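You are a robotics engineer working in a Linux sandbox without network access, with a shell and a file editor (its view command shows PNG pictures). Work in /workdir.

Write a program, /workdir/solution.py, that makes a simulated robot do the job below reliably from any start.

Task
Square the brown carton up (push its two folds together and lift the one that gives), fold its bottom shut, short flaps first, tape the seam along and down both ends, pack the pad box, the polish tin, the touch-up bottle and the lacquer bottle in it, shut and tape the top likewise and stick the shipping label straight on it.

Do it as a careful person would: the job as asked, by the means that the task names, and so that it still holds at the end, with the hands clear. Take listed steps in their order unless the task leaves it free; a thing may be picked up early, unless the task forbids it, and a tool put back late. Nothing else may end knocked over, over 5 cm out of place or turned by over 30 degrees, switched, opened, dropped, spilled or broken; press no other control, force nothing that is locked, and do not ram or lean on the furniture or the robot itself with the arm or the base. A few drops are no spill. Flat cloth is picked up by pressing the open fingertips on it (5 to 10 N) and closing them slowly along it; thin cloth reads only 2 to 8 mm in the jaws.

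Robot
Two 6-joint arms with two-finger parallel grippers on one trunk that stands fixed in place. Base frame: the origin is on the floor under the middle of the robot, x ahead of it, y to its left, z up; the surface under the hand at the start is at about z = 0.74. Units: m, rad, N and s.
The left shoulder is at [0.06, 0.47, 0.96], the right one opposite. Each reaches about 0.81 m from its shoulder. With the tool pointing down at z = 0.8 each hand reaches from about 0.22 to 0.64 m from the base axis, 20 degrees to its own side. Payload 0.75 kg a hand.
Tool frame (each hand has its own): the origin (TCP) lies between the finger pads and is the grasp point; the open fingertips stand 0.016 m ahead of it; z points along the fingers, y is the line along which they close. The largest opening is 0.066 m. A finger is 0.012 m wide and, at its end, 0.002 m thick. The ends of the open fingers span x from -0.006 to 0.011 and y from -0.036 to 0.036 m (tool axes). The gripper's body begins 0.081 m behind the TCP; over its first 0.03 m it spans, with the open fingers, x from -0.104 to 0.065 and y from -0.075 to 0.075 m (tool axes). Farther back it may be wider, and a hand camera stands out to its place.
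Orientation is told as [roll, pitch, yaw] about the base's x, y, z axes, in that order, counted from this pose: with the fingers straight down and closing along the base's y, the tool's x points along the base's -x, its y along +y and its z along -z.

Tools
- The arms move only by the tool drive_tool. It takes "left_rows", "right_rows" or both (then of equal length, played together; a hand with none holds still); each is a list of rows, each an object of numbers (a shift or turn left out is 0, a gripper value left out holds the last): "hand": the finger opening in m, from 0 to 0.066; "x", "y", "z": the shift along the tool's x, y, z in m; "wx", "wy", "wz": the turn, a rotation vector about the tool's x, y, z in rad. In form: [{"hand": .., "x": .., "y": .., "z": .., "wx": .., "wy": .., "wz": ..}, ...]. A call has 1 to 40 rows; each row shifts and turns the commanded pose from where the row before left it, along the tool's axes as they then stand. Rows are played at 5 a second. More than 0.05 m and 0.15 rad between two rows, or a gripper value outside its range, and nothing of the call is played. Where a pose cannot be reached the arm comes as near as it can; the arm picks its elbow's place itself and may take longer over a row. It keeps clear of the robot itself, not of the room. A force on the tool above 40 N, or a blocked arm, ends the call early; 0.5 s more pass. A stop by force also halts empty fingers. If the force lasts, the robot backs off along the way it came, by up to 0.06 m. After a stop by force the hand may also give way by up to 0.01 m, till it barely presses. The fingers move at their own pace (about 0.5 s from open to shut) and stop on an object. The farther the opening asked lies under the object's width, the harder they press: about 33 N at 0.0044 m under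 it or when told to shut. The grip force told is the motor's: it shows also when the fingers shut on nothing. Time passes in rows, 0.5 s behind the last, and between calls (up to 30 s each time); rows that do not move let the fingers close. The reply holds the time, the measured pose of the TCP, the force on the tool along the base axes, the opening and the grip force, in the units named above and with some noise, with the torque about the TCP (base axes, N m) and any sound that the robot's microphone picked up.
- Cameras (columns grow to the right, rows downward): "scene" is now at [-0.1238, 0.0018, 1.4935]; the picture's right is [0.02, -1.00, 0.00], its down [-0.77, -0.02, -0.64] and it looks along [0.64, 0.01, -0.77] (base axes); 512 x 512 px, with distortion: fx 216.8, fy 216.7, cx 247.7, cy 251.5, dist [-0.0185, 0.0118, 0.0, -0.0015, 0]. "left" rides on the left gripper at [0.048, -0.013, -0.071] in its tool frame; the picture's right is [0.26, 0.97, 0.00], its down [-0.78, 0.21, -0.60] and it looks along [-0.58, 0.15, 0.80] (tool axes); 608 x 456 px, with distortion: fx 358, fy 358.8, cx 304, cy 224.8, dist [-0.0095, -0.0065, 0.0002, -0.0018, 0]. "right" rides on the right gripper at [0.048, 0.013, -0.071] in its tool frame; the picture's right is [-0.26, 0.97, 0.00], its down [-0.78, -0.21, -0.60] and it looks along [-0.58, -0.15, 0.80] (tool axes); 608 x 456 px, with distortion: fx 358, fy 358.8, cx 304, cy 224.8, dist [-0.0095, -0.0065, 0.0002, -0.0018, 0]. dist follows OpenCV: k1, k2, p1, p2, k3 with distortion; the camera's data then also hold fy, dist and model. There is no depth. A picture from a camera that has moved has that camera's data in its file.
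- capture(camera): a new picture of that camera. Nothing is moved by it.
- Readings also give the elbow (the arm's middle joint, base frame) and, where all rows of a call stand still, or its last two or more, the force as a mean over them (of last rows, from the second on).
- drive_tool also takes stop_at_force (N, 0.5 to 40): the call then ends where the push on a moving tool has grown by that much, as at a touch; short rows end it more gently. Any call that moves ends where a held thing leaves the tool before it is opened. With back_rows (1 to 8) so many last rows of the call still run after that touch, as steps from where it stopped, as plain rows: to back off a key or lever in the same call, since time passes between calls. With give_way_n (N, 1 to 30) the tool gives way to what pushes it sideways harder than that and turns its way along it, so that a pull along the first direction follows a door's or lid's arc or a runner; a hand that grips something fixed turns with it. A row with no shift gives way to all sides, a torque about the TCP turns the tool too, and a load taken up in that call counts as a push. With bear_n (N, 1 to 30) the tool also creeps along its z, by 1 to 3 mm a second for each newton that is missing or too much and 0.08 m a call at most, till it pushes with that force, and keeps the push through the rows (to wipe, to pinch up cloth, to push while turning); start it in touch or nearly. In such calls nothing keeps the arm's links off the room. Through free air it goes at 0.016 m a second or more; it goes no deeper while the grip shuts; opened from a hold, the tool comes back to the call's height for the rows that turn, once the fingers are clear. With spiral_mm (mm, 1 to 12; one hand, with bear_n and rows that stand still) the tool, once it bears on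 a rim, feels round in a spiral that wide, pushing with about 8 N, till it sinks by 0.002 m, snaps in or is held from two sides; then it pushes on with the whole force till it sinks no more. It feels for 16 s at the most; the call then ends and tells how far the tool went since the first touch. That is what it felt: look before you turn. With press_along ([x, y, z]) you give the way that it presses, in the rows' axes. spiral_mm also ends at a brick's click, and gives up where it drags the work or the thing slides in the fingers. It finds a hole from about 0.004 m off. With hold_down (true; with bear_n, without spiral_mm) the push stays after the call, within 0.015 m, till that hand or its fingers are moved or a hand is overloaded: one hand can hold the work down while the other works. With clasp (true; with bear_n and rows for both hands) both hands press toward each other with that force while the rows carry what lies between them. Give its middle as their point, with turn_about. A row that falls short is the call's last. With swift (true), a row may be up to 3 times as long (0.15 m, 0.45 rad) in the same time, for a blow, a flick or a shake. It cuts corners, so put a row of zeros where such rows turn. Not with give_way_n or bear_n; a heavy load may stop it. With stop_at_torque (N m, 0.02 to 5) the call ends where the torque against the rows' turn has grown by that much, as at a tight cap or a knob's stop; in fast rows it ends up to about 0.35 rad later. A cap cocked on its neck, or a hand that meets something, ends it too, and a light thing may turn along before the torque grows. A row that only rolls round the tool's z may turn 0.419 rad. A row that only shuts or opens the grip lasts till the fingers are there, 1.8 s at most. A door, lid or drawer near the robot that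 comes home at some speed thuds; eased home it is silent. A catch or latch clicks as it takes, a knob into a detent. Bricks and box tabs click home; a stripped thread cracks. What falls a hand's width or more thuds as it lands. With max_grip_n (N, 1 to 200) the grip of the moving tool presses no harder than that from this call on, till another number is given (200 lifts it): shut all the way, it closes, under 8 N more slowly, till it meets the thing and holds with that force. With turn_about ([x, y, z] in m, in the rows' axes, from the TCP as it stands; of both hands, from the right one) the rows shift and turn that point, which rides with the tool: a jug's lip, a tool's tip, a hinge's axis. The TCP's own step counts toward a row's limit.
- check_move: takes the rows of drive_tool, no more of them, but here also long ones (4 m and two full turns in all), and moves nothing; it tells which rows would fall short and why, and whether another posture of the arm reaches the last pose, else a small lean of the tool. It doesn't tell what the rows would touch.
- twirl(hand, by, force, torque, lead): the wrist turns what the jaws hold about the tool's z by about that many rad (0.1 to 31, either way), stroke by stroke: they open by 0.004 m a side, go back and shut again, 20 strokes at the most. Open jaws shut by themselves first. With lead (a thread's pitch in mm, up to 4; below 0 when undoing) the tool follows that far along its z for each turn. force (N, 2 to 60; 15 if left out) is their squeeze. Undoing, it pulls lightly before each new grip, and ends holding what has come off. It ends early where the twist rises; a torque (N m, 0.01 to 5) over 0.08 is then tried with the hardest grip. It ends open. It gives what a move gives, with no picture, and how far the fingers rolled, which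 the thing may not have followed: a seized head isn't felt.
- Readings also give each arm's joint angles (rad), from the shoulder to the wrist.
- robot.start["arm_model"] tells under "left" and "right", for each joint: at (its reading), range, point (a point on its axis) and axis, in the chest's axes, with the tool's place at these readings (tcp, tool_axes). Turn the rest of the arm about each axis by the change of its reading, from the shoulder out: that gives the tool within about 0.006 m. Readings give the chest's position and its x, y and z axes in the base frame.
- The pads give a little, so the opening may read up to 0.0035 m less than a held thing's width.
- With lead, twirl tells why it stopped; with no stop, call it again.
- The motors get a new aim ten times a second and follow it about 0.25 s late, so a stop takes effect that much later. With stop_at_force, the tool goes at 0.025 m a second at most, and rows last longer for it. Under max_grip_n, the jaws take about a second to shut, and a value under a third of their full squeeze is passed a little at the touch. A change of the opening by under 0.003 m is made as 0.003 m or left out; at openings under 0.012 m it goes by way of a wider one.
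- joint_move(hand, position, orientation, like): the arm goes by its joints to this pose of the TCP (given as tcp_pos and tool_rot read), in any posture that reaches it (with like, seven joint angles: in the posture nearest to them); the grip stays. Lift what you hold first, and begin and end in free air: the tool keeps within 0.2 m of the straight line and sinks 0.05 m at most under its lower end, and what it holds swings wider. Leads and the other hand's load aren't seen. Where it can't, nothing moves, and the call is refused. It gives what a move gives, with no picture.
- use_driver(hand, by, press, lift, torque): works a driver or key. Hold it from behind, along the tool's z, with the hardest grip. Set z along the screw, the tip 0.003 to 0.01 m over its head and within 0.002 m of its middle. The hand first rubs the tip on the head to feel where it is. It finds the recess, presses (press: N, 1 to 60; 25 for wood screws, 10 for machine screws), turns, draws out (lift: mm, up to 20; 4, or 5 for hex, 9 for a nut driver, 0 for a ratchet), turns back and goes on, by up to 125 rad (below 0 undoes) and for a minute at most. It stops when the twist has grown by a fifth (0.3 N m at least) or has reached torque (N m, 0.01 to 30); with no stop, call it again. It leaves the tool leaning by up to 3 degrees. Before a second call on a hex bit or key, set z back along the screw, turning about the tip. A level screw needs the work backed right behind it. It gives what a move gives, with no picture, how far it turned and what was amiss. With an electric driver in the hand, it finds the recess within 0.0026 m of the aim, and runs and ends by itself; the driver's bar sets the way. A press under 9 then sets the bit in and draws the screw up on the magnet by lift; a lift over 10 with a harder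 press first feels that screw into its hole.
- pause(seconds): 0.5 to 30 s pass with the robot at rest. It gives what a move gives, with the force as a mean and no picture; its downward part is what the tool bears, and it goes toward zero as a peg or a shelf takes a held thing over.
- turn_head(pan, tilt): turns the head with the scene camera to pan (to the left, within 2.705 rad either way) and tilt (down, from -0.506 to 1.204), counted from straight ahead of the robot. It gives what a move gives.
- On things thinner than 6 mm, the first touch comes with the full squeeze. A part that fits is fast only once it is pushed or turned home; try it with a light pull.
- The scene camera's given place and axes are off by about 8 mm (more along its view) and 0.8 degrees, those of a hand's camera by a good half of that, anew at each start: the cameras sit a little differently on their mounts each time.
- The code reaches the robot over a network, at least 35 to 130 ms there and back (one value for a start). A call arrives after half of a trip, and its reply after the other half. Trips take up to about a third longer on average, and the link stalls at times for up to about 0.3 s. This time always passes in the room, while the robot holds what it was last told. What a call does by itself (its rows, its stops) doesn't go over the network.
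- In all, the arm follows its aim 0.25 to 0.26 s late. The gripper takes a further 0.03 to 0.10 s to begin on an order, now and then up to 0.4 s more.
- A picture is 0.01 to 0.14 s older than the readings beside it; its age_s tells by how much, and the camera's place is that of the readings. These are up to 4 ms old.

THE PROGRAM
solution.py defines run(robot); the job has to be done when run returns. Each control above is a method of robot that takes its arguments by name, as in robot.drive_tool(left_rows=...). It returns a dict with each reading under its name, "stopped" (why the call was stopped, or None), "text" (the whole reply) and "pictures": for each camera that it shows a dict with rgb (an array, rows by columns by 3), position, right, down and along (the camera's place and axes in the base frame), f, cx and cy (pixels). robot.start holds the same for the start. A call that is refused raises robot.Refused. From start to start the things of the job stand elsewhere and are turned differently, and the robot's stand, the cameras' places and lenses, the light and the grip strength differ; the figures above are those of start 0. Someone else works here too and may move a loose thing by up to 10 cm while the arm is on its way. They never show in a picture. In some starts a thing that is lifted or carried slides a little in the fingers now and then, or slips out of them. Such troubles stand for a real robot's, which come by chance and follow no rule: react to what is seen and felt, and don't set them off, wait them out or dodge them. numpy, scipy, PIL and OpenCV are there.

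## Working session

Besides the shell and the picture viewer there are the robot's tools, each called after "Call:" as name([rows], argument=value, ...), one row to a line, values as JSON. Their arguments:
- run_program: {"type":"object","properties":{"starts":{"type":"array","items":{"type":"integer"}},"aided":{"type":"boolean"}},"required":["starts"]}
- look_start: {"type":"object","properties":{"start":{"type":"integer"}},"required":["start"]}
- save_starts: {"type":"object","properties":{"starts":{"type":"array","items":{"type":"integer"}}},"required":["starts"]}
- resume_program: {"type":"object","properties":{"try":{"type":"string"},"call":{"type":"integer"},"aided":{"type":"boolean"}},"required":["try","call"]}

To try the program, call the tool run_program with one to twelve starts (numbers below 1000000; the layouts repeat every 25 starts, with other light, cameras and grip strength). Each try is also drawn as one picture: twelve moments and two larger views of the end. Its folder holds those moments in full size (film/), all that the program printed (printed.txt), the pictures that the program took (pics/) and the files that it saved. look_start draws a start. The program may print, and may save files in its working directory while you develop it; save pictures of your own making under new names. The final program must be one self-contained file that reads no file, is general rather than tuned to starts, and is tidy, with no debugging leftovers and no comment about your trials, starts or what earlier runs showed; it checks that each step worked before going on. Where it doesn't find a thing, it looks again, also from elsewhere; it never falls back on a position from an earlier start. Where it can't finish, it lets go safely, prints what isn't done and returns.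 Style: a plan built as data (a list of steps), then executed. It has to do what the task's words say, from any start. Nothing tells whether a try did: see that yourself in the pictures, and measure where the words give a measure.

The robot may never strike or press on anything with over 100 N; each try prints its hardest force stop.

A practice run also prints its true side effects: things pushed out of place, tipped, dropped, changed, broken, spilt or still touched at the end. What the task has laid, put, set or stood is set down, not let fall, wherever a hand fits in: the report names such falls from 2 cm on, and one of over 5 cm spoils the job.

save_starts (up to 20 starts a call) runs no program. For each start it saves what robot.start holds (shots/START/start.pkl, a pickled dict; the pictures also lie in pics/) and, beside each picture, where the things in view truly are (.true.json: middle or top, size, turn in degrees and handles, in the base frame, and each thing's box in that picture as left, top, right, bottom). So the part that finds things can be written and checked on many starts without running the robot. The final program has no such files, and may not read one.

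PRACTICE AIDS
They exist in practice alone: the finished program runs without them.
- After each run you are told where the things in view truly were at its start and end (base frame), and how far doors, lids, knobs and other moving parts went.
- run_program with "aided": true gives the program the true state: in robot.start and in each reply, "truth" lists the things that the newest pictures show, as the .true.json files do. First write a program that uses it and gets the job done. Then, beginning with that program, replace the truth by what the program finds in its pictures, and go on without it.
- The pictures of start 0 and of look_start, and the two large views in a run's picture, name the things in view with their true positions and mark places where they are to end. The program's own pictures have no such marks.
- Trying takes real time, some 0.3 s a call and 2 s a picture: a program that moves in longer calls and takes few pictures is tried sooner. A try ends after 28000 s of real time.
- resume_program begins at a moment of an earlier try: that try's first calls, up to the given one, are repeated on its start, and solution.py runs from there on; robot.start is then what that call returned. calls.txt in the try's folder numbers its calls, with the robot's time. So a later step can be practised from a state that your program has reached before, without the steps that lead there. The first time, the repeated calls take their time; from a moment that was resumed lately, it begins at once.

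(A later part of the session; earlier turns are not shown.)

```bash
cd /workdir && cat src/c_see.py
```

```text
# ---------------------------------------------------------------- pictures

def ramp(values, low, high):
    return np.clip((values - low) / (high - low), 0, 1)


def camera_frame(picture):
    u, _, v = np.linalg.svd(np.c_[picture['right'], picture['down'], picture['along']])
    return Frame(vec(*picture['position']), u @ v)


def nudged(frame, change):
    """A frame turned by the first three numbers and shifted by the last three, in its own axes."""
    return frame * Frame(change[3:], turn(change[:3]))


HUES = {'card': (33, 7, 0.33), 'amber': (30, 10, 0.55), 'red': (359, 12, 0.55), 'yellow': (46, 6, 0.62),
        'teal': (196, 10, 0.42)}                    # hue, its tolerance, saturation


class View:
    """One picture, with the camera's true place and the parts of it that the robot hides."""

    def __init__(self, eyes, camera, picture):
        body = eyes.body
        self.camera = camera
        self.focus, self.centre = vec(picture['f'], picture['fy']), vec(picture['cx'], picture['cy'])
        self.distortion = vec(*picture['dist'])
        self.given = camera_frame(picture)
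        self.joints = {side: arm.read_joints(body.reply) for side, arm in body.arms.items()}
        self.openings = {side: body.opening(side) for side in SIDES}
        if camera in SIDES:
            self.mount = eyes.mounts[camera]
            self.joints[camera] = AS_DRAWN[camera].joints_near(self.given * self.mount.inverse, self.joints[camera])
        self.read_colours(picture['rgb'])
        self.align(eyes.errors)

    def posture_with(self, side, errors):
        return Linkage(side, errors[6:]).posture(self.joints[side])

    def frame_with(self, errors):
        """The camera's place, given its mount's six errors and, on a hand, the arm's nine."""
        if self.camera not in SIDES:
            return nudged(self.given, errors)
        return nudged(self.posture_with(self.camera, errors).tool * self.mount, errors[:6])

    def align(self, errors):
        self.frame = self.frame_with(errors[self.camera])
        self.maps = {}
        columns, rows = np.meshgrid(*(np.arange(1.5, count, 4) for count in self.size))
        pixels = np.c_[columns.ravel(), rows.ravel()]
        deck = FIXTURES[1]
        hidden = (np.abs(deck.frame.local(self.on_level(pixels, DECK))) <= deck.half + 0.002)[:, :2].all(1)
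        rays = self.rays(pixels)
        for side in SIDES:
            on_hand = hand_balls(self.openings[side])
            balls = arm_balls(self.posture_with(side, errors[side]), on_hand)
            if side == self.camera:
                balls = np.delete(balls, slice(8, len(on_hand)), axis=0)
            middles = self.frame.local(balls[:, :3])
            touch = np.sqrt(np.maximum((middles ** 2).sum(1) - (1.1 * balls[:, 3]) ** 2, 1e-6))
            hidden |= (rays @ middles.T > touch).any(1)
        self.hidden = cv2.resize(hidden.reshape(rows.shape).astype(np.uint8), self.size) > 0

    def project(self, points, frame=None):
        local = (frame or self.frame).local(points)
        flat = np.clip(local[..., :2] / np.maximum(local[..., 2:], 1e-3), -30, 30)
        x, y = flat[..., 0], flat[..., 1]
        k1, k2, p1, p2, _ = self.distortion
        r = np.minimum(x * x + y * y, 2.5)
        gain = 1 + k1 * r + k2 * r * r
        return np.stack([x * gain + 2 * p1 * x * y + p2 * (r + 2 * x * x),
                         y * gain + 2 * p2 * x * y + p1 * (r + 2 * y * y)], -1) * self.focus + self.centre

    def rays(self, pixels):
        """Unit vectors in the camera's axes."""
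        lens = np.c_[np.r_[np.diag(self.focus), [(0, 0)]], np.r_[self.centre, 1]]
        flat = cv2.undistortPoints(np.reshape(pixels, (-1, 1, 2)).astype(float), lens, self.distortion)[:, 0]
        rays = np.c_[flat, np.ones(len(flat))]
        return rays / np.linalg.norm(rays, axis=1, keepdims=True)

    def on_level(self, pixels, z):
        rays = self.rays(pixels) @ self.frame.R.T
        return self.frame.p + rays * (z - self.frame.p[2]) / np.minimum(rays[:, 2:], -1e-3)

    def scale(self, point):
        """Pixels to a metre at a point."""
        return self.focus[0] / max(self.frame.local(point)[2], 0.1)

    def read_colours(self, rgb):
        """Takes out the colour cast, going by the many grey things in view."""
        rgb = cv2.GaussianBlur(rgb.astype(np.float32), (0, 0), 0.6)
        self.glare = ramp(rgb[..., :2].min(2), 235, 253)
        some = rgb[::4, ::4].reshape(-1, 3)
        grey = some[(some.min(1) > 0.76 * some.max(1)) & (some.min(1) > 25) & (some.max(1) < 245)]
        rgb /= np.median(grey / grey.mean(1, keepdims=True), axis=0).astype(np.float32)
        self.hue, saturation, self.value = cv2.split(cv2.cvtColor(rgb, cv2.COLOR_RGB2HSV))
        self.saturation = saturation * self.value / (self.value + 10)
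        self.size = self.hue.shape[::-1]

    def likeness(self, colour):
        """For each pixel, how like that colour it is; not a number where the robot is in the way."""
        if colour not in self.maps:
            if colour in HUES:
                hue, tolerance, saturation = HUES[colour]
                like = ramp(self.saturation, 0.15 * saturation, saturation)
                like *= ramp(-np.abs(wrap(self.hue - hue)), -2 * tolerance, -tolerance)
                if colour == 'yellow':      # it is bright enough to be washed out
                    like = np.maximum(like, self.glare)
            elif colour == 'dark':
                like = -np.log(self.value * (1 + 2 * ramp(self.saturation, 0.15, 0.65)) + 15)
            else:
                like = 1.5 * np.log(self.value * (1 - self.saturation) + 60)
                if colour == 'paper':
                    like = cv2.morphologyEx(like, cv2.MORPH_CLOSE, np.ones((5, 5) if self.camera in SIDES else (3, 3)))
            self.maps[colour] = np.where(self.hidden, np.nan, like).astype(np.float32)
        return self.maps[colour]

    def sample(self, colours, pixels):
        """Each row of `pixels` read in the likeness of its own colour."""
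        values = np.empty(pixels.shape[:2], np.float32)
        for colour in set(colours):
            rows = colours == colour
            values[rows] = cv2.remap(self.likeness(colour), pixels[rows].astype(np.float32), None, cv2.INTER_LINEAR,
                                     borderValue=math.nan)
        return values


def frames_of(views):
    return [view.frame for view in views]


# A shape is a list of convex parts. The nearer ones cover the farther, and flat ones lie on top of all others.
Part = namedtuple('Part', 'colour corners is_flat', defaults=(False,))
Fit = namedtuple('Fit', 'values support seen doubt')


def cuboid(colour, xs, ys, zs):
    return Part(colour, np.array(list(itertools.product(xs, ys, zs)), float), len(zs) == 1)


def drum(colour, rings, x=0.0, y=0.0):
    """An upright round part, by the heights and radii of its rings."""
    corners = [(x + r * cos(a), y + r * sin(a), z) for z, r in rings for a in range(0, 360, 15)]
    return Part(colour, np.array(corners), len(rings) == 1)


def placed(frame, shape):
    return [part._replace(corners=frame.place(part.corners)) for part in shape]


def corners_of(shape):
    return np.concatenate([part.corners for part in shape])


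class Outline:
    """Points on the edges that a shape shows to a camera, each of them between two of its corners."""

    def __init__(self, view, shape, frame, spacing):
        corners = corners_of(shape)
        pixels, depths = view.project(corners, frame), frame.local(corners)[:, 2]
        hulls, samples, starts = [], [np.zeros((0, 6))], np.cumsum([0] + [len(part.corners) for part in shape])
        order = sorted(range(len(shape)), key=lambda n: (shape[n].is_flat, -norm(shape[n].corners.mean(0) - frame.p)))
        for layer, number in enumerate(order):
            own = np.arange(starts[number], starts[number + 1])
            first = own[cv2.convexHull(pixels[own].astype(np.float32), returnPoints=False)[:, 0]]
            second = np.roll(first, -1)
            runs = pixels[second] - pixels[first]
            lengths = np.linalg.norm(runs, axis=1) + 1e-6
            if depths[own].min() > 0.015:
                normals, ends = runs[:, ::-1] * (1, -1) / lengths[:, None], np.cumsum(lengths)
                marks = np.arange(spacing / 2, ends[-1], spacing)
                edge = np.searchsorted(ends, marks)
                samples.append(np.c_[first[edge], second[edge], 1 - (ends[edge] - marks) / lengths[edge],
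                                     normals[edge], np.full(len(edge), layer)])
                hulls.append((layer, normals, (normals * pixels[first]).sum(1)))
        samples, colours = np.concatenate(samples), np.array([shape[number].colour for number in order] + [''])
        self.ends, self.shares = samples[:, :2].astype(int), samples[:, 2:3]
        self.normals, layers = samples[:, 3:5], samples[:, 5].astype(int)
        self.colours = colours[layers]
        outside, beside = view.project(self.points(corners), frame) + self.normals, np.full(len(layers), -1)
        for layer, normals, reaches in hulls:
            beside[(outside @ normals.T < reaches).all(1)] = layer
        near_picture = (np.abs(outside - view.centre) < view.size).all(1)
        self.keep((beside < layers) & (colours[beside] != self.colours) & near_picture)

    def keep(self, chosen):
        self.ends, self.shares = self.ends[chosen], self.shares[chosen]
        self.normals, self.colours = self.normals[chosen], self.colours[chosen]

    def points(self, corners):
        return corners[self.ends[:, 0]] * (1 - self.shares) + corners[self.ends[:, 1]] * self.shares

    def match(self, view, pixels, radius):
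        """Seeks an edge across each point, keeps the points that have one and returns how many were in sight."""
        steps = np.arange(-math.ceil(radius) - 3, math.ceil(radius) + 3.1, 0.5)
        profiles = view.sample(self.colours, pixels[:, None] + steps[:, None] * self.normals[:, None])
        taps = np.arange(-2.5, 2.6, 0.5)
        taps *= np.exp(-taps ** 2 / 2)
        falls = np.lib.stride_tricks.sliding_window_view(profiles, len(taps), axis=1) @ (-2 * taps / np.abs(taps).sum())
        steps, middle = steps[5:-5], falls[:, 1:-1]
        in_sight = np.isfinite(falls[:, len(steps) // 2])
        peaks = (middle >= falls[:, :-2]) & (middle > falls[:, 2:]) & (middle > 0.12)
        merits = np.where(peaks, np.minimum(middle, 0.6) * (1 - 0.5 * np.abs(steps[1:-1]) / (radius + 1)), 0)
        best, rows = merits.argmax(1) + 1, np.arange(len(falls))
        before, at, after = (falls[rows, best + i] for i in (-1, 0, 1))
        found = in_sight & (merits.max(1, initial=0) > 0)
        offsets = steps[best] + 0.25 * (after - before) / np.maximum(2 * at - before - after, 1e-6)
        self.targets = ((pixels * self.normals).sum(1) + offsets)[found]
        self.keep(found)
        return in_sight.sum()

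    def errors(self, view, corners, frame):
        return (view.project(self.points(corners), frame) * self.normals).sum(1) - self.targets


def fit(views, model, guess, spread, radii, start=None):
    """The numbers for which `model`, giving a shape and the cameras' places, agrees best with the views.

    They are taken to lie about `spread` from `guess`; edges are sought within each of the `radii` in turn.
    """
    guess, spread = vec(*guess), vec(*spread)
    values = guess if start is None else start
    for radius in radii:
        shape, frames = model(values)
        corners, matches, seen = corners_of(shape), [], 0
        for number, (view, frame) in enumerate(zip(views, frames)):
            outline = Outline(view, shape, frame, 5 if view.camera in SIDES else 2.5)
            reach = max(radius * view.scale(corners.mean(0)), 2)
            seen += outline.match(view, view.project(outline.points(corners), frame), reach)
            matches.append((number, outline, max(reach / 5, 0.7)))

        def misfit(trial):
            trial_shape, trial_frames = model(trial)
            trial_corners = corners_of(trial_shape)
            errors = np.concatenate([outline.errors(views[number], trial_corners, trial_frames[number]) / tolerance
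                                     for number, outline, tolerance in matches])
            return np.r_[np.sign(errors) * np.sqrt(np.log1p(errors ** 2)), 2 * (trial - guess) / spread]

        result = least_squares(misfit, values, x_scale=spread, max_nfev=6, ftol=1e-3)
        values = result.x
    agreeing = (np.abs(result.fun[:-len(guess)]) < 1.3).sum()
    return Fit(values, agreeing / max(seen, 1), seen, 2 * np.sqrt(np.diag(np.linalg.inv(result.jac.T @ result.jac))))


def seek(views, shape, around, radius, step, turns=(0,)):
    """The place near `around`, turned by one of `turns`, where a shape's outline stands out best; with its score."""
    marks = np.arange(-(radius // step), radius // step + 1) * step
    shifts = np.array([(x, y, 0) for x in marks for y in marks])
    size = np.ptp(corners_of(shape), axis=0).max()
    best = -math.inf, around
    for angle in turns:
        frame = around.moved(ZERO, angle)
        parts, total, seen, wanted = placed(frame, shape), np.zeros(len(shifts)), 0, 1
        for view in views:
            scale = view.scale(frame.p)
            outline = Outline(view, parts, view.frame, max(size * scale / 20, 1.5))
            pixels = view.project(outline.points(corners_of(parts))[:, None] + shifts)
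            across = outline.normals[:, None] * max(0.8 * step * scale, 1.2)
            contrast = view.sample(outline.colours, pixels - across) - view.sample(outline.colours, pixels + across)
            total += np.nansum(np.tanh(contrast / 0.25), axis=0)
            seen, wanted = seen + np.isfinite(contrast).sum(0), max(wanted, len(contrast))
        scores = total / (0.5 * wanted + 0.75 * seen)
        if scores.max() > best[0]:
            best = scores.max(), frame.moved(shifts[scores.argmax()])
    return best


def blobs(view, colour, size, z):
    """Where, on a level, the view shows patches of this colour and size; the plainest first."""
    like = view.likeness(colour)
    like = np.where(np.isnan(like), np.nanmedian(like), like)
    width = 0.3 * size * view.scale(view.on_level(view.centre, z)[0])
    patches = cv2.GaussianBlur(like, (0, 0), width) - cv2.GaussianBlur(like, (0, 0), 2.5 * width)
    rows, columns = np.nonzero((patches == cv2.dilate(patches, np.ones((5, 5)))) & (patches > 0.02))
    order = np.argsort(-patches[rows, columns])
    return view.on_level(np.c_[columns, rows][order], z) if len(order) else np.zeros((0, 3))


class Eyes:
    """The three cameras, and where to hold the hands so that theirs see a thing."""

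    def __init__(self, body):
        self.body = body
        self.errors = {'scene': np.zeros(6), 'left': np.zeros(15), 'right': np.zeros(15)}
        self.mounts = {side: arm.read_tool(body.reply).inverse * camera_frame(body.reply['pictures'][side])
                       for side, arm in body.arms.items()}

    def snap(self, camera):
        if not self.body.at_rest:
            self.body.wait(0.6)
        return View(self, camera, self.body.robot.capture(camera=camera)['pictures'][camera])

    def calibrate(self, views, shape, frame):
        """Finds the errors of the joints and the cameras' mounts from views of a known shape near `frame`."""
        def errors_in(values):
            return {'scene': values[3:9], 'left': values[9:24], 'right': values[24:]}

        def model(values):
            errors = errors_in(values)
            return (placed(frame * level(*values[:2], 0, values[2]), shape),
                    [view.frame_with(errors[view.camera]) for view in views])

        values = np.r_[ZERO, self.errors['scene'], self.errors['left'], self.errors['right']]
        on_hand = [0.008] * 3 + [0.005] * 3 + [0.03, 0.01, 0.02, 0.08, 0.08, 0.08] + [0.008, 0.008, 0.004]
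        spread = [0.015, 0.015, 3] + [0.012] * 3 + [0.008] * 3 + on_hand * 2
        for radii in ((0.09, 0.06, 0.045, 0.03), (0.045, 0.03, 0.015, 0.007), (0.015, 0.007, 0.003, 0.002)):
            result = fit(views, model, values * 0, spread, radii, start=values)
            values = result.values
            for view in views:
                view.align(errors_in(values))
        self.errors = errors_in(values)
        for side, arm in self.body.arms.items():
            arm.errors = self.errors[side][6:]
        return frame * level(*values[:2], 0, values[2]), result.support

    def stance(self, side, target, direction, distance):
        """Joint angles from which the camera sees `target` past the fingertips, with a chance roll; or None."""
        body, mount = self.body, self.mounts[side]
        sight = Frame(mount.p, axes_from(mount.R[:, 2] + 0.4 * UP, mount.R[:, 0]))
        eye = Frame(target - unit(direction) * distance, axes_from(direction, body.random.normal(size=3)))
        track, least = body.arms[side].best_track([eye * sight.inverse])
        if least < 0.12:
            return None
        q, = track
        is_easy = q[2] > 0.8 and abs(q[3]) < 1.7 and abs(q[4]) > 0.2
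        return q if is_easy and body.room(side, q, WIDE).min() > 0.035 else None

    def go(self, stances):
        arms = self.body.arms
        self.body.travel({side: [Way(*arms[side].posture(q).tool, WIDE if arms[side].load is EMPTY else None)]
                          for side, q in stances.items()})

    def near_stance(self, side, target, direction, distance):
        """A stance that looks about that way, and is not far to go to."""
        arm, found = self.body.arms[side], []
        for spread in np.linspace(0.01, 0.5, 1200):
            q = self.stance(side, target, unit(direction) + self.body.random.normal(0, spread, 3),
                            distance * (1 + self.body.random.uniform(0, 1.5 * spread)))
            if q is not None:
                found.append((np.abs(q - arm.q).max() + abs(q[5]) + 8 * spread, q))
            if len(found) == 12:
                break
        require(found, f'the {side} camera cannot be brought to bear')
        return min(found, key=lambda option: option[0])[1]

    def peer(self, side, target, direction, distance):
        self.go({side: self.near_stance(side, target, direction, distance)})
        return self.snap(side)

    def circle(self, side, target, count):
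        """Pictures of one place from postures that differ as much as they can."""
        random = self.body.random
        directions = (heading(random.uniform(0, 360)) * random.uniform(0, 1) - UP for _ in range(2500))
        stances = (self.stance(side, target, direction, random.uniform(0.26, 0.38)) for direction in directions)
        options = [q for q in stances if q is not None and q[4] > 0 and abs(q[5]) < 2.4]
        require(len(options) > count, f'the {side} camera cannot be brought to bear')
        options, chosen = np.array(options), [self.body.arms[side].q]
        for _ in range(count):
            apart = np.linalg.norm((options[:, None] - chosen) * (2, 2, 2, 1, 1.5, 0.6), axis=2).min(1)
            chosen.append(options[apart.argmax()])
        views, q, chosen = [], chosen[0], chosen[1:]
        while chosen:
            q = chosen.pop(int(np.abs(np.array(chosen) - q).max(1).argmin()))
            self.go({side: q})
            views.append(self.snap(side))
        return views
```

```bash
cd /workdir && export OMP_NUM_THREADS=1 OPENBLAS_NUM_THREADS=1 && ls runs/102_start129 && cat runs/102_start129/printed.txt && ls runs/102_start129/pics | grep png | tail -40 && cat dev/sheet.py && cat dev/hook.py
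```

```text
calls.txt
film
film.png
pics
printed.txt
solution.py
Trying to pack the touch-up bottle: the touch-up bottle is not to be seen.
Trying to pack the touch-up bottle: the touch-up bottle is not to be seen.
Trying to pack the touch-up bottle: the touch-up bottle is not to be seen.
Not done: pack the touch-up bottle; pack the lacquer bottle; fold the top's short flaps; fold the top's long flaps; tape the top; stick the label on; take the hands away
881_left.png
884_left.png
888_right.png
891_right.png
894_scene.png
897_left.png
898_right.png
901_left.png
904_left.png
907_right.png
910_right.png
913_right.png
917_left.png
920_left.png
923_left.png
926_left.png
929_right.png
932_right.png
935_right.png
938_right.png
941_scene.png
945_left.png
946_right.png
949_scene.png
952_left.png
953_right.png
956_right.png
959_right.png
962_scene.png
965_left.png
966_right.png
969_right.png
972_right.png
977_right.png
981_left.png
984_left.png
987_left.png
991_left.png
994_right.png
997_right.png
# sheet.py RUN START cols scale n... : the program's pictures by call number -> /tmp/m.png
import sys,os
from PIL import Image,ImageDraw
d='/workdir/runs/%s_start%s/pics/'%tuple(sys.argv[1:3]); cols=int(sys.argv[3]); sc=float(sys.argv[4])
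P={int(f.split('_')[0]):f for f in os.listdir(d) if f.endswith('png')}
ns=[n for a in sys.argv[5:] for n in (range(int(a.split('-')[0]),int(a.split('-')[1])+1) if '-' in a else [int(a)]) if n in P]
W,H=int(608*sc),int(456*sc); sheet=Image.new('RGB',(cols*W,H*((len(ns)+cols-1)//cols)))
for i,n in enumerate(ns):
    im=Image.open(d+P[n]).convert('RGB')
    if 'scene' in P[n]: im=im.crop((140,150,372,324))
    im=im.resize((W,H),Image.LANCZOS); ImageDraw.Draw(im).text((3,3),P[n],fill=(0,255,255)); sheet.paste(im,(i%cols*W,i//cols*H))
sheet.save('/tmp/m.png'); print(ns)
# ======== dev only
import pickle, glob, time, traceback, sys, io
np.set_printoptions(suppress=True, linewidth=200, precision=3)
LOGF = [None]; JOB = [None]; LASTFIT = [None]; WATCH = []
def log(*a):
    if LOGF[0] is None: LOGF[0] = open('log.txt', 'w')
    print(*a, file=LOGF[0], flush=True)
def short(n): return n.replace('brown carton', 'c').replace(' ', '_')
def caller(k=2, n=2):
    f, o = sys._getframe(k), []
    while f and len(o) < n:
        if f.f_code.co_name not in ('g', 'call', 'play', 'follow', 'order', 'snap', '<listcomp>', '<genexpr>'): o.append(f.f_code.co_name)
        f = f.f_back
    return '<'.join(o)
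class Proxy:
    def __init__(s, robot, n=0):
        s._r = robot; s.start = robot.start; s.Refused = robot.Refused; s.n = n; s.T = {}; s.ncap = 0; s.last = robot.start; s.seen = {}; s.note(robot.start, '')
    def note(s, r, name):
        if not r.get('truth'): return
        s.T = {short(x['name']): x for x in r['truth']}
        for k, x in s.T.items():
            if 'centre' in x and 'yaw' in x:
                o = s.seen.get(k); held = JOB[0] and any(short(t.name) in k for t, _ in JOB[0].held.values())
                if o and not held and not o[2] and (norm(vec(*o[0]['centre']) - x['centre']) > .004 or abs(o[0].get('tilt', 0) - x.get('tilt', 0)) > 8) and (k != 'c' or 'sweep' not in caller(3, 1)):
                    log('   MOVED #%d-%d' % (o[1], s.n), k, o[0]['centre'], o[0]['yaw'], '->', x['centre'], x['yaw'], 'tilt', x.get('tilt'), caller(3, 3))
                s.seen[k] = x, s.n, held
    def __getattr__(s, name):
        if name.startswith('_'): raise AttributeError(name)
        f = getattr(s._r, name)
        def call(**k):
            r = f(**k); s.n += 1; s.note(r, name)
            if name == 'capture':
                c = k['camera']; pickle.dump(dict(cam=c, tag=caller(2, 2), n=s.n, pic=r['pictures'][c], rep={a: v for a, v in s.last.items() if a not in ('pictures', 'text', 'truth')}, truth=r.get('truth')), open('cap%03d.pkl' % s.ncap, 'wb')); s.ncap += 1
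            else:
                s.last = r
                for l in r['text'].split('\n'):
                    if l and not l.startswith(('left_', 'right_', 'time:', 'chest ', 'head pan', 'left joints allow', 'right joints allow', 'stops so far', 'truth')): log('   > #%d' % s.n, l[:200], '|', caller(2, 2))
            return r
        return call
def mm(v): return '(%s)' % ' '.join('%d' % round(x * 1000) for x in v)
def carton_truth():
    t = JOB[0].body.robot.T; o = sorted('%s=%d' % (''.join(w[0] for w in n.replace('back', 'k').split('_')[1:3]), x['now']) for n, x in t.items() if 'now' in x and (abs(x['now']) > 1.5 or 'wall' in n) and 'back_wall' not in n and 'right_wall' not in n)
    if 'c_left_wall' in t and 'c_right_wall' in t and t['c_left_wall']['now'] > 45: o.append('mid' + mm((vec(*t['c_left_wall']['centre']) + t['c_right_wall']['centre']) / 2))
    if 'c' in t: o.append('c%s y%d t%d' % (mm(t['c']['centre']), t['c']['yaw'], t['c']['tilt']))
    return ' '.join(o)
def thing_truth(name):
    x = next((x for k, x in JOB[0].body.robot.T.items() if k.endswith(short(name))), None)
    if not x: return None
    if 'gun' in name: return level(*x['centre'], x['yaw']) * level(.1415, -.0505, 0, 0), x['tilt']
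    return level(*x['centre'][:2], x['foot_top_z'][0], x['yaw'] + 90 * ('label' in name)), x['tilt']
def stamp(): r = JOB[0].body.robot; return '#%d c%d' % (r.n, r.ncap)
def _wrap(name):
    f = getattr(Body, name)
    def g(self, *a, **k):
        try: return f(self, *a, **k)
        finally:
            if JOB[0] is not None and not (name == 'wait' and (a or [k.get('seconds')])[0] < 1):
                for c in WATCH: self.robot.capture(camera=c)
                log('  ', stamp(), caller(2, 1), ','.join('%.3g' % v for v in a[2][-1]) if name == 'sweep' else 'wait', carton_truth(), '| miss', *[mm(self.miss(s)) for s in SIDES], 'op', mm([self.opening(s) for s in SIDES]), roller_truth())
    setattr(Body, name, g)
_wrap('sweep'); _wrap('wait')
_fit = fit
def fit(views, model, guess, *a, **k):
    r = _fit(views, model, guess, *a, **k); who = caller(2, 1)
    if who == 'fitted' and (LASTFIT[0] is None or r.support * (r.seen > 25) >= LASTFIT[0].support): LASTFIT[0] = r
    if who != 'fitted' and JOB[0]: log('   fit', stamp(), who, 'sup %.2f seen %d' % (r.support, r.seen), r.values[:9])
    return r
_sighting = sighting
def sighting(thing, views, guess, *a, **k):
    LASTFIT[0] = None; s, r = _sighting(thing, views, guess, *a, **k); t = thing_truth(thing.name); f = LASTFIT[0]
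    mid = UP * thing.spans[0][2][1] / 2 if thing in GOODS else ZERO; x = next((x for k, x in JOB[0].body.robot.T.items() if k.endswith(short(thing.name))), None)
    log('   meas', stamp(), caller(3, 2), thing.name, 'pose%d' % np.abs(guess.R[2, ::-1]).argmax(), 'sup %.2f seen %d' % (f.support, f.seen), '%s y%d' % (mm(r.p), r.yaw), t and ('err %s y%.1f' % (mm(r.at(*mid) - x['centre'] if thing in GOODS else r.p - t[0].p), 0 if is_round(thing) else wrap(r.yaw - t[0].yaw, 180))), t and 'tilt %d' % t[1])
    return s, r
_hunt = hunt
def hunt(job, thing, views, **k):
    r = _hunt(job, thing, views, **k); t = thing_truth(thing.name)
    log('   hunt', stamp(), thing.name, *['%s y%d' % (mm(f.p[:2]), f.yaw) for f in r[:3]], '| true', t and '%s y%d' % (mm(t[0].p), t[0].yaw)); return r
_look = look_at_carton
def look_at_carton(job, *a):
    r = None
    try: r = _look(job, *a); return r
    finally: log('   LOOK', stamp(), mm(job.carton.p), 'y%.1f' % job.carton.yaw, None if r is None else np.round(r).astype(int), '| true', carton_truth())
_carry = carry
def carry(job, good, side, hold, goal):
    log('   carry', good.name, side, 'lean %d' % np.degrees(np.arccos(-hold.R[2, 2])), mm(job.places[good.name].p), '->', mm(goal.p)); _carry(job, good, side, hold, goal)
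_let_go = let_go
def let_go(job):
    log('   LET GO', stamp(), 't=%d' % job.body.reply['time']); _let_go(job)
_print = print
class P_(pickle.Pickler):
    def persistent_id(s, o):
        if o is EMPTY: return 'EMPTY'
        if isinstance(o, Thing): return next(k for k, v in globals().items() if v is o)
        if (isinstance(o, type) or callable(o)) and getattr(o, '__name__', None) in globals() and globals()[o.__name__] is o: return o.__name__
class U_(pickle.Unpickler):
    def persistent_load(s, n): return globals()[n]
def save(job, text):
    r = job.body.robot; job.body.robot = None; rep = job.body.reply; job.body.reply = {k: v for k, v in rep.items() if k != 'pictures'}
    with open('state_%04d_%d.pkl' % (r.n, round(rep['left_tcp_pos'][0] * 1e4) * 100000 + round(abs(rep['right_tcp_pos'][1]) * 1e4)), 'wb') as f: P_(f).dump((job, text))
    job.body.robot = r; job.body.reply = rep
def load(robot, path):
    job, text = U_(open(path, 'rb')).load(); job.body.robot = Proxy(robot, int(path.split('state_')[1][:4])); return job, text
def logged(f, kind):
    def action(job):
        try: r = f(job)
        except Failure as x:
            log('   FAIL', stamp(), str(x)[:110], '@', '>'.join(x.name for x in traceback.extract_tb(sys.exc_info()[2])[1:] if x.name not in ('g', 'require', 'call', 'order', 'play', 'follow'))); raise
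        if kind and not r: log('   FAIL check', stamp())
        return r
    return action
def carry_on(job, steps):
    for step in steps:
        save(job, step.text); log('##', step.text, stamp(), 't=%d' % job.body.reply['time'])
        if not carry_out(job, step._replace(action=logged(step.action, 0), check=logged(step.check, 1), tries=min(step.tries, TRIES))):
            print('Not done:', step.text)
            if step.is_vital: return False
        if step.text == UNTIL: break
    save(job, 'end'); log('## end', stamp(), 't=%d' % job.body.reply['time']); return True
def start_number():
    import os, re
    m = re.search(r'start(\d+)', os.getcwd()); return m and int(m.group(1))
def begin(robot):
    if RESUME is None: job, text = Job(Proxy(robot)), PLAN[0].text
    else:
        r = RESUME
        if isinstance(r, dict):
            st = start_number()
            if st is None:
                pic = next(iter(robot.start['pictures'].values()))
                def same(st):
                    run, call = r[st]; L = open('/workdir/runs/%03d_start%d/log.txt' % (run, st)).read(); c = int(L.split('#%d c' % call)[-1].split()[0])
                    d = pickle.load(open('/workdir/runs/%03d_start%d/cap%03d.pkl' % (run, st, c - 1), 'rb')); return norm(vec(*d['pic']['position']) - pic['position']) + abs(d['pic']['f'] - pic['f'])
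                st = min(r, key=same)
            r = r[st][0], st, r[st][1]
        job, text = load(robot, glob.glob('/workdir/runs/%03d_start%d/state_%04d_*.pkl' % r)[0]); log('resumed', r)
        for k, v in dict(attempt=0, sure=set(job.places), gun_home=None, pinch=None, stands=job.carton is not None and job.carton.p[2] > .8).items():
            if not hasattr(job, k): setattr(job, k, v)
        for a in job.body.arms.values():
            if not hasattr(a, 'rows'): a.rows = 999
    JOB[0] = job; return job, text
def run(robot):
    job, text = begin(robot); texts = [s.text for s in PLAN]
    if carry_on(job, PLAN[texts.index(FROM or text):]): print('done')
RESUME = None; FROM = None; UNTIL = None; TRIES = 9
def stepwise(n_rows, cams=()):
    """split sweeps of the named callers into short pieces, with logs"""
    play = Body.play
    def g(self, tracks, **k):
        L = max(map(len, tracks.values()))
        if not any(w in caller(2, 3) for w in SPLIT): return play(self, tracks, **k)
        for i in range(0, L, n_rows):
            play(self, {s: t[i:i + n_rows] for s, t in tracks.items()}, **k)
            for c in cams: self.robot.capture(camera=c)
            log('     .', stamp(), i, EXTRA[0]())
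    Body.play = g
SPLIT = []; EXTRA = [lambda: carton_truth() + ' | ' + ' '.join(mm(JOB[0].body.miss(s)) for s in SIDES)]
def true_box():
    t = JOB[0].body.robot.seen; T = JOB[0].body.robot.T; job = JOB[0]
    if job.carton and 'c_left_wall' in T and 'c_right_wall' in T:
        a, b = vec(*T['c_left_wall']['centre']), vec(*T['c_right_wall']['centre']); yaw = job.carton.yaw + wrap(azimuth_of(a - b) - job.carton.yaw, 180)
        job.true_box = level(*((a + b) / 2)[:2], job.carton.p[2], yaw)
    return getattr(job, 'true_box', None)
def roller_truth():
    job = JOB[0]; t = job.body.robot.T.get('red_tape_gun'); box = true_box()
    if not t or not box or 'left' not in job.held or job.held['left'][0] is not GUN or 'handles' not in t: return ''
    mine = job.body.tool('left') * job.held['left'][1].inverse
    def res(v):
        g = nudged(mine, v); return np.r_[(g.at(-.1415, .0505, 0) - t['centre']) / .0005, (g.at(-.2345, .0335, 0) - t['handles'][0]) / .0005, (np.degrees(np.arccos(g.R[2, 2])) - t['tilt']) / .5, v[:3] / .05]
    g = nudged(mine, least_squares(res, np.zeros(6)).x); L = box.inverse * g
    return 'ROLLER %s pitch %d roll %d yaw %d | mine %s' % (mm(L.p - UP * CARD), np.degrees(np.arctan2(-L.R[2, 0], -L.R[0, 0])), np.degrees(np.arcsin(L.R[2, 2])), np.degrees(np.arcsin(L.R[0, 2])), mm(job.carton.local(mine.p) - UP * CARD))
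```

```bash
cd /workdir && cat src/b_drive.py
```

```text
# ---------------------------------------------------------------- moving the arms

# Where the tool is to be, how its fingers stand (None: as they are) and what it is to push with.
Way = namedtuple('Way', 'p R opening force', defaults=(None, ZERO))

# What a hand holds: the balls that fill it out, its mass and middle, the point that it works with, and how far from
# the shoulder the wrist may go with it. On a straighter arm the elbow's friction would read as an overload.
Load = namedtuple('Load', 'balls mass middle point reach', defaults=(0.0, ZERO, ZERO, 0.598))
EMPTY = Load(np.zeros((0, 4)))

FIXTURES = [block(BASE, (0, 2), (-2, 2), (TABLE - 0.1, TABLE)),         # the table
            block(BASE, (-0.4, 0.19), (-0.62, 0.62), (0.79, DECK)),     # the robot's deck
            block(BASE, (-0.1, 0.16), (0.37, 0.57), (DECK, 0.92)),      # the arms' feet
            block(BASE, (-0.1, 0.16), (-0.57, -0.37), (DECK, 0.92)),
            block(BASE, (-0.3, -0.06), (-0.08, 0.08), (DECK, 1.6))]     # the head's post
CLEARANCE = 0.025
STRAIGHT = 0.15                 # rows cannot steer a wrist that is bent by less


def fingertips_at(point, R, corner=TIP_MIDDLE, opening=None, force=ZERO):
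    return Way(point - R @ vec(corner, 0, TIP), R, opening, force)


def raised(way, height):
    return way._replace(p=way.p + UP * height)


def rows_between(first, second, step):
    """How many rows the move from one way to another takes."""
    return max(norm(second.p - first.p) / step, norm(turn_between(first.R, second.R)) / min(0.12, 8 * step))


def ways_through(side, pose, keys):
    return [pose(side, *key) for a, b in zip(keys, keys[1:]) for key in np.linspace(a, b, 13)]


class Arm(Linkage):
    """One arm: where it is meant to be, and the aim that gets its soft, misread joints there."""

    def __init__(self, side, reply):
        super().__init__(side)
        self.load = EMPTY
        self.opening = WIDE
        self.restart(reply)

    def restart(self, reply):
        """Takes the arm as it stands; its aim is no longer known exactly."""
        self.aim = self.read_tool(reply)
        self.q = self.read_joints(reply)
        self.slack = np.zeros(6)        # which way each joint last moved
        self.trim = np.zeros(6)
        self.force = ZERO
        self.rows = math.inf            # how many have been played since the aim was last known

    def read_tool(self, reply):
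        R = Rotation.from_euler('xyz', reply[self.side + '_tool_rot']).as_matrix() @ HAND_DOWN
        return Frame(vec(*reply[self.side + '_tcp_pos']), R)

    def read_joints(self, reply):
        rough = np.delete(vec(*reply[self.side + '_joint angles']), 2)
        fine = AS_DRAWN[self.side].joints_near(self.read_tool(reply), rough)
        return fine if fine is not None and np.abs(fine - rough).max() < 0.05 else rough

    @property
    def way(self):
        return Way(*self.posture(self.q).tool)

    def balls(self, q=None, opening=None):
        on_hand = np.r_[hand_balls(self.opening if opening is None else opening), self.load.balls]
        return arm_balls(self.posture(self.q if q is None else q), on_hand)

    def eased(self, way):
        """The way, tilted a little about the point that it works with where the wrist would be out of reach."""
        point, wrist = way.p + way.R @ self.load.point, way.p - way.R[:, 2] * HAND
        axis = np.cross(wrist - point, unit(self.shoulder - wrist))
        tilt = turn(unit(axis) * np.clip((norm(self.shoulder - wrist) - self.load.reach) / norm(axis), 0, 0.15))
        return way._replace(p=point + tilt @ (way.p - point), R=tilt @ way.R)

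    def advance(self, q, force):
        """Goes on to the next joint angles and returns the aim for them."""
        now = self.posture(q)
        weight = weight_torques(now)
        friction = FRICTION + FRICTION_BY_LOAD * np.abs(weight)
        self.slack = np.clip(self.slack + 2 * (q - self.q) / friction, -1, 1)
        self.q, self.force = q, force
        torque = joint_torques(now, now.tool.place(self.load.point), force)
        torque += joint_torques(now, now.tool.place(self.load.middle), 9.81 * self.load.mass * UP)
        lead = self.slack * friction - SAG * weight + torque / STIFFNESS + self.trim
        self.aim = AS_DRAWN[self.side].posture(q + lead).tool
        return self.aim


class Body:
    """Both arms, moved in true coordinates and round the things on the table."""

    def __init__(self, robot):
        self.robot = robot
        self.reply = robot.start
        self.arms = {side: Arm(side, self.reply) for side in SIDES}
        self.things = {}                # name: the blocks that it takes up
        self.sounds = []
        self.at_rest = True
        self.random = np.random.default_rng(0)

    # readings

    def tool(self, side):
        arm = self.arms[side]
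        return arm.posture(arm.read_joints(self.reply)).tool

    def miss(self, side):
        """From where the tool is meant to be to where it is."""
        return self.tool(side).p - self.arms[side].way.p

    def opening(self, side):
        return self.reply[side + '_opening']

    def order(self, control, **arguments):
        """Calls one of the robot's controls; a call that is refused, stopped or falls short is a failure."""
        try:
            reply = getattr(self.robot, control)(**arguments)
        except self.robot.Refused as refusal:
            trouble = str(refusal)
        else:
            self.reply, self.at_rest = reply, control == 'pause'
            for line in reply['text'].splitlines():
                if line.startswith('heard:'):
                    self.sounds += [sound.strip() for sound in line[6:].split(',')]
            trouble = reply['stopped'] or ('out of reach' in reply['text'] and 'a hand fell short')
        if trouble:
            for arm in self.arms.values():
                arm.restart(self.reply)
            raise Failure(trouble)

    # moves that are given row by row

    def play(self, tracks, **options):
        """Plays, for each side, a list of (joint angles, opening, force)."""
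        length = max(len(track) for track in tracks.values())
        rows = {side: [] for side in tracks}
        for i in range(length):
            steps = {}
            for side, track in tracks.items():
                arm, (q, opening, force) = self.arms[side], track[min(i, len(track) - 1)]
                before = arm.aim
                after = arm.advance(q, force)
                steps[side] = before.R, after.p - before.p, turn_between(before.R, after.R), opening
            parts = 1 + int(max(max(norm(shift) / 0.048, norm(spin) / 0.145) for _, shift, spin, _ in steps.values()))
            for side, (R, shift, spin, opening) in steps.items():
                for part in range(parts):
                    values = np.r_[shift @ R @ turn(spin * part / parts), spin] / parts
                    rows[side].append(dict(zip(('x', 'y', 'z', 'wx', 'wy', 'wz'), values.tolist())))
                    if opening is not None:
                        rows[side][-1]['hand'] = self.arms[side].opening = float(opening)
        for side in rows:
            self.arms[side].rows += len(rows[side])
        for first in range(0, len(rows[side]), 40):
            self.order('drive_tool', **{s + '_rows': r[first:first + 40] for s, r in rows.items()}, **options)

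    def follow(self, ways, **options):
        """Plays, for each side, a list of ways, one a row."""
        tracks = {}
        for side, track in ways.items():
            joints = self.arms[side].trace(track, self.arms[side].q)
            require(joints, f'the {side} hand cannot reach')
            tracks[side] = [(q, way.opening, way.force) for q, way in zip(joints, track)]
        self.play(tracks, **options)

    def sweep(self, sides, pose, keys, step=0.008):
        """Moves through `pose(side, *key)` as its numbers run evenly from key to key."""
        keys = [vec(*key) for key in keys]
        between, joints = [], {side: [self.arms[side].q] for side in sides}
        for first, last in zip(keys, keys[1:]):
            count = 1
            for side in sides:
                ways = [self.arms[side].eased(pose(side, *key)) for key in np.linspace(first, last, 13)]
                joints[side] = self.arms[side].trace(ways, joints[side][-1])
                require(joints[side], f'the {side} hand cannot reach')
                count = max(count, sum(rows_between(a, b, step) for a, b in zip(ways, ways[1:])),
                            norm(ways[-1].force - ways[0].force) / 2.5,
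                            12 * np.abs(np.diff(joints[side], axis=0)).max() / 0.2)
            between += list(np.linspace(first, last, math.ceil(count - 0.01) + 1)[1:])
        self.follow({side: [self.arms[side].eased(pose(side, *key)) for key in between] for side in sides})

    def glide(self, goals, step=0.02, **options):
        """Moves each side's tool in a straight line to its way."""
        starts = {side: self.arms[side].way._replace(force=self.arms[side].force) for side in goals}
        count = max(max(rows_between(starts[s], goals[s], step), norm(goals[s].force - starts[s].force) / 4, 1)
                    for s in goals)
        shares = np.linspace(0, 1, math.ceil(count - 0.01) + 1)[1:]
        self.follow({side: [Way(a.p + (b.p - a.p) * k, a.R @ turn(turn_between(a.R, b.R) * k), b.opening,
                                a.force + (b.force - a.force) * k) for k in shares]
                     for side, a, b in ((s, starts[s], goals[s]) for s in goals)}, **options)

    def shift(self, side, by, step=0.02):
        way = self.arms[side].way
        self.glide({side: way._replace(p=way.p + by)}, step)

    def grip(self, side, opening, **options):
        arm = self.arms[side]
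        self.play({side: [(arm.q, opening, arm.force)] * 4}, **options)

    def wait(self, seconds):
        self.order('pause', seconds=seconds)

    def settle(self, *sides):
        """Works off what the joints still lack; for hands in free air."""
        for _ in range(3):
            tracks = {}
            for side in sides:
                arm = self.arms[side]
                lack = arm.q - arm.read_joints(self.reply)
                if norm(self.miss(side)) > 0.0012 or np.abs(lack).max() > 0.012:
                    slack = np.where(np.abs(lack) > 0.002, np.sign(lack), arm.slack)
                    arm.trim = np.clip(arm.trim + lack * (slack * arm.slack > 0), -0.02, 0.02)
                    arm.slack = slack
                    tracks[side] = [(arm.q, None, arm.force)] * 2
            if not tracks:
                return
            self.play(tracks)

    # moves through free air

    def blocks(self, ignore=()):
        return FIXTURES + [b for name, blocks in self.things.items() if name not in ignore for b in blocks]

    def room(self, side, q, opening=None, ignore=()):
        """The gaps from an arm, set so, to all blocks and to the other arm."""
        balls = self.arms[side].balls(q, opening)
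        return np.r_[gaps_to_blocks(balls, self.blocks(ignore)), gap_between(balls, self.arms[OTHER[side]].balls())]

    def route(self, side, goal, opening):
        """Joint angles to pass through on a short, free way to `goal`, with the elbow kept bent."""
        arm, start = self.arms[side], self.arms[side].q
        ends = [(self.room(side, q, opening), arm.posture(q).tool.p) for q in (start, goal)]
        lowest = np.r_[JOINT_LOW[:2], min(start[2], goal[2], 1.0), JOINT_LOW[3:]]

        def is_free(a, b):
            for q in np.linspace(a, b, 3 + int(np.abs(b - a).max() / 0.04))[1:-1]:
                place = arm.posture(q).tool.p
                needed = np.minimum(*(gaps + 0.15 * norm(place - end) for gaps, end in ends)) - 0.004
                if (self.room(side, q, opening) < np.minimum(needed, CLEARANCE)).any():
                    return False
            return True

        def nearby(q, spread):
            tool = arm.posture(q).tool
            moved = tool.p + UP * self.random.uniform(0, 0.2) - tool.R[:, 2] * self.random.uniform(0, 0.06)
            found = arm.joints_near(Frame(moved + self.random.normal(0, spread, 3), tool.R), q)
            usable = leeway(found) > 0.03 and np.abs(found - q).max() < 1.5
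            return np.clip(found if usable else q + self.random.normal(0, 4 * spread, 6), lowest, JOINT_HIGH)

        def detours():
            for spread in np.linspace(0.005, 0.15, 600):
                path = [start, nearby(start, spread), nearby((start + goal) / 2, spread), nearby(goal, spread), goal]
                if all(is_free(a, b) for a, b in zip(path, path[1:])):
                    for i in (2, 1, 1):
                        if i + 1 < len(path) and is_free(path[i - 1], path[i + 1]):
                            del path[i]
                    yield path

        def length(path):
            places = [arm.posture(q).tool.p for a, b in zip(path, path[1:]) for q in np.linspace(a, b, 5)]
            return sum(map(norm, np.diff(places, axis=0)))

        paths = [[start, goal]] if is_free(start, goal) else list(itertools.islice(detours(), 3))
        require(paths, f'no free way for the {side} arm')
        return min(paths, key=length)[1:]

    def jump(self, side, q):
        """Goes a short way by the joints. The aim is given in absolute terms, so rows count from a known pose again."""
        arm = self.arms[side]
        arm.trim = np.zeros(6)
        aim = arm.advance(q, ZERO)
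        orientation = Rotation.from_matrix(aim.R @ HAND_DOWN).as_euler('xyz')
        self.order('joint_move', hand=side, position=aim.p.tolist(), orientation=orientation.tolist(),
                   like=np.insert(q, 2, 0).tolist())
        arm.rows = 0

    def anchor(self, *free_sides):
        """Gives an arm its aim anew where that is lost, or where it is free and its rows' errors may have added up."""
        for side, arm in self.arms.items():
            if arm.rows == math.inf or (arm.rows > 250 and side in free_sides):
                self.jump(side, np.clip(arm.q, JOINT_LOW + 0.03, JOINT_HIGH - 0.03))

    def track_to(self, side, ways, step):
        arm, way = self.arms[side], ways[0]
        ahead, _ = arm.best_track(ways)
        require(ahead, f'the {side} hand cannot reach')
        path = [arm.q] + self.route(side, ahead[0], max(arm.opening, way.opening or 0))
        track = []
        for a, b in zip(path, path[1:]):
            tools = [arm.posture(q).tool for q in np.linspace(a, b, 11)]
            count = max(10 * max(rows_between(u, v, step) for u, v in zip(tools, tools[1:])),
                        np.abs(b - a).max() / 0.15)
            track += [(q, way.opening, ZERO) for q in np.linspace(a, b, 2 + int(count))[1:]]
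        return track

    def straight_rows(self, side, track):
        """For each row of a track, whether the wrist is straight at its start or its end."""
        bends = np.abs([self.arms[side].q[4]] + [q[4] for q, _, _ in track])
        return np.minimum(bends[1:], bends[:-1]) < STRAIGHT

    def go_together(self, tracks):
        """Whether both arms can play their tracks at the same time."""
        gaps = [gap_between(*(self.arms[s].balls(t[min(i, len(t) - 1)][0], WIDE) for s, t in tracks.items()))
                for i in range(max(map(len, tracks.values())))]
        return (min(gaps) >= min(CLEARANCE, gaps[0] - 0.004, gaps[-1] - 0.004)
                and not any(self.straight_rows(side, track).any() for side, track in tracks.items()))

    def travel(self, goals, step=0.035):
        """Takes each side's tool through free air to the first of its ways, in a posture that suits them all."""
        self.anchor(*goals)
        for side in goals:
            self.arms[side].trim = np.zeros(6)
        if len(goals) == 2:
            tracks = {side: self.track_to(side, ways, step) for side, ways in goals.items()}
            if self.go_together(tracks):
                self.play(tracks)
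                return
        for side, ways in goals.items():
            track = self.track_to(side, ways, step)
            for straight, group in itertools.groupby(zip(self.straight_rows(side, track), track), lambda pair: pair[0]):
                rows = [row for _, row in group]
                for q, _, _ in reversed(rows[::-5]) if straight else ():
                    self.jump(side, q)
                self.play({side: rows[-1:] if straight else rows})

    def approach(self, sides, pose, *runs):
        """Travels to where these runs of keys begin."""
        keys = [key for run in runs for key in run]
        self.travel({side: list(map(self.arms[side].eased, ways_through(side, pose, keys))) for side in sides})

    def rest(self, *sides):
        """Takes hands up and to their own side, out of the other's and the head's way."""
        self.travel({side: [Way(vec(0.3, -0.42 * INWARD[side], 1.06), HAND_DOWN)] for side in sides})
```

```bash
cd /workdir && export OMP_NUM_THREADS=1 OPENBLAS_NUM_THREADS=1 && python dev/sheet.py 102 129 3 0.8 700-775
```

```text
[708, 713, 716, 719, 722, 725, 728, 732, 735, 738, 741, 742, 745, 748, 749, 752, 755, 758, 761, 762, 766, 769, 772]
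```

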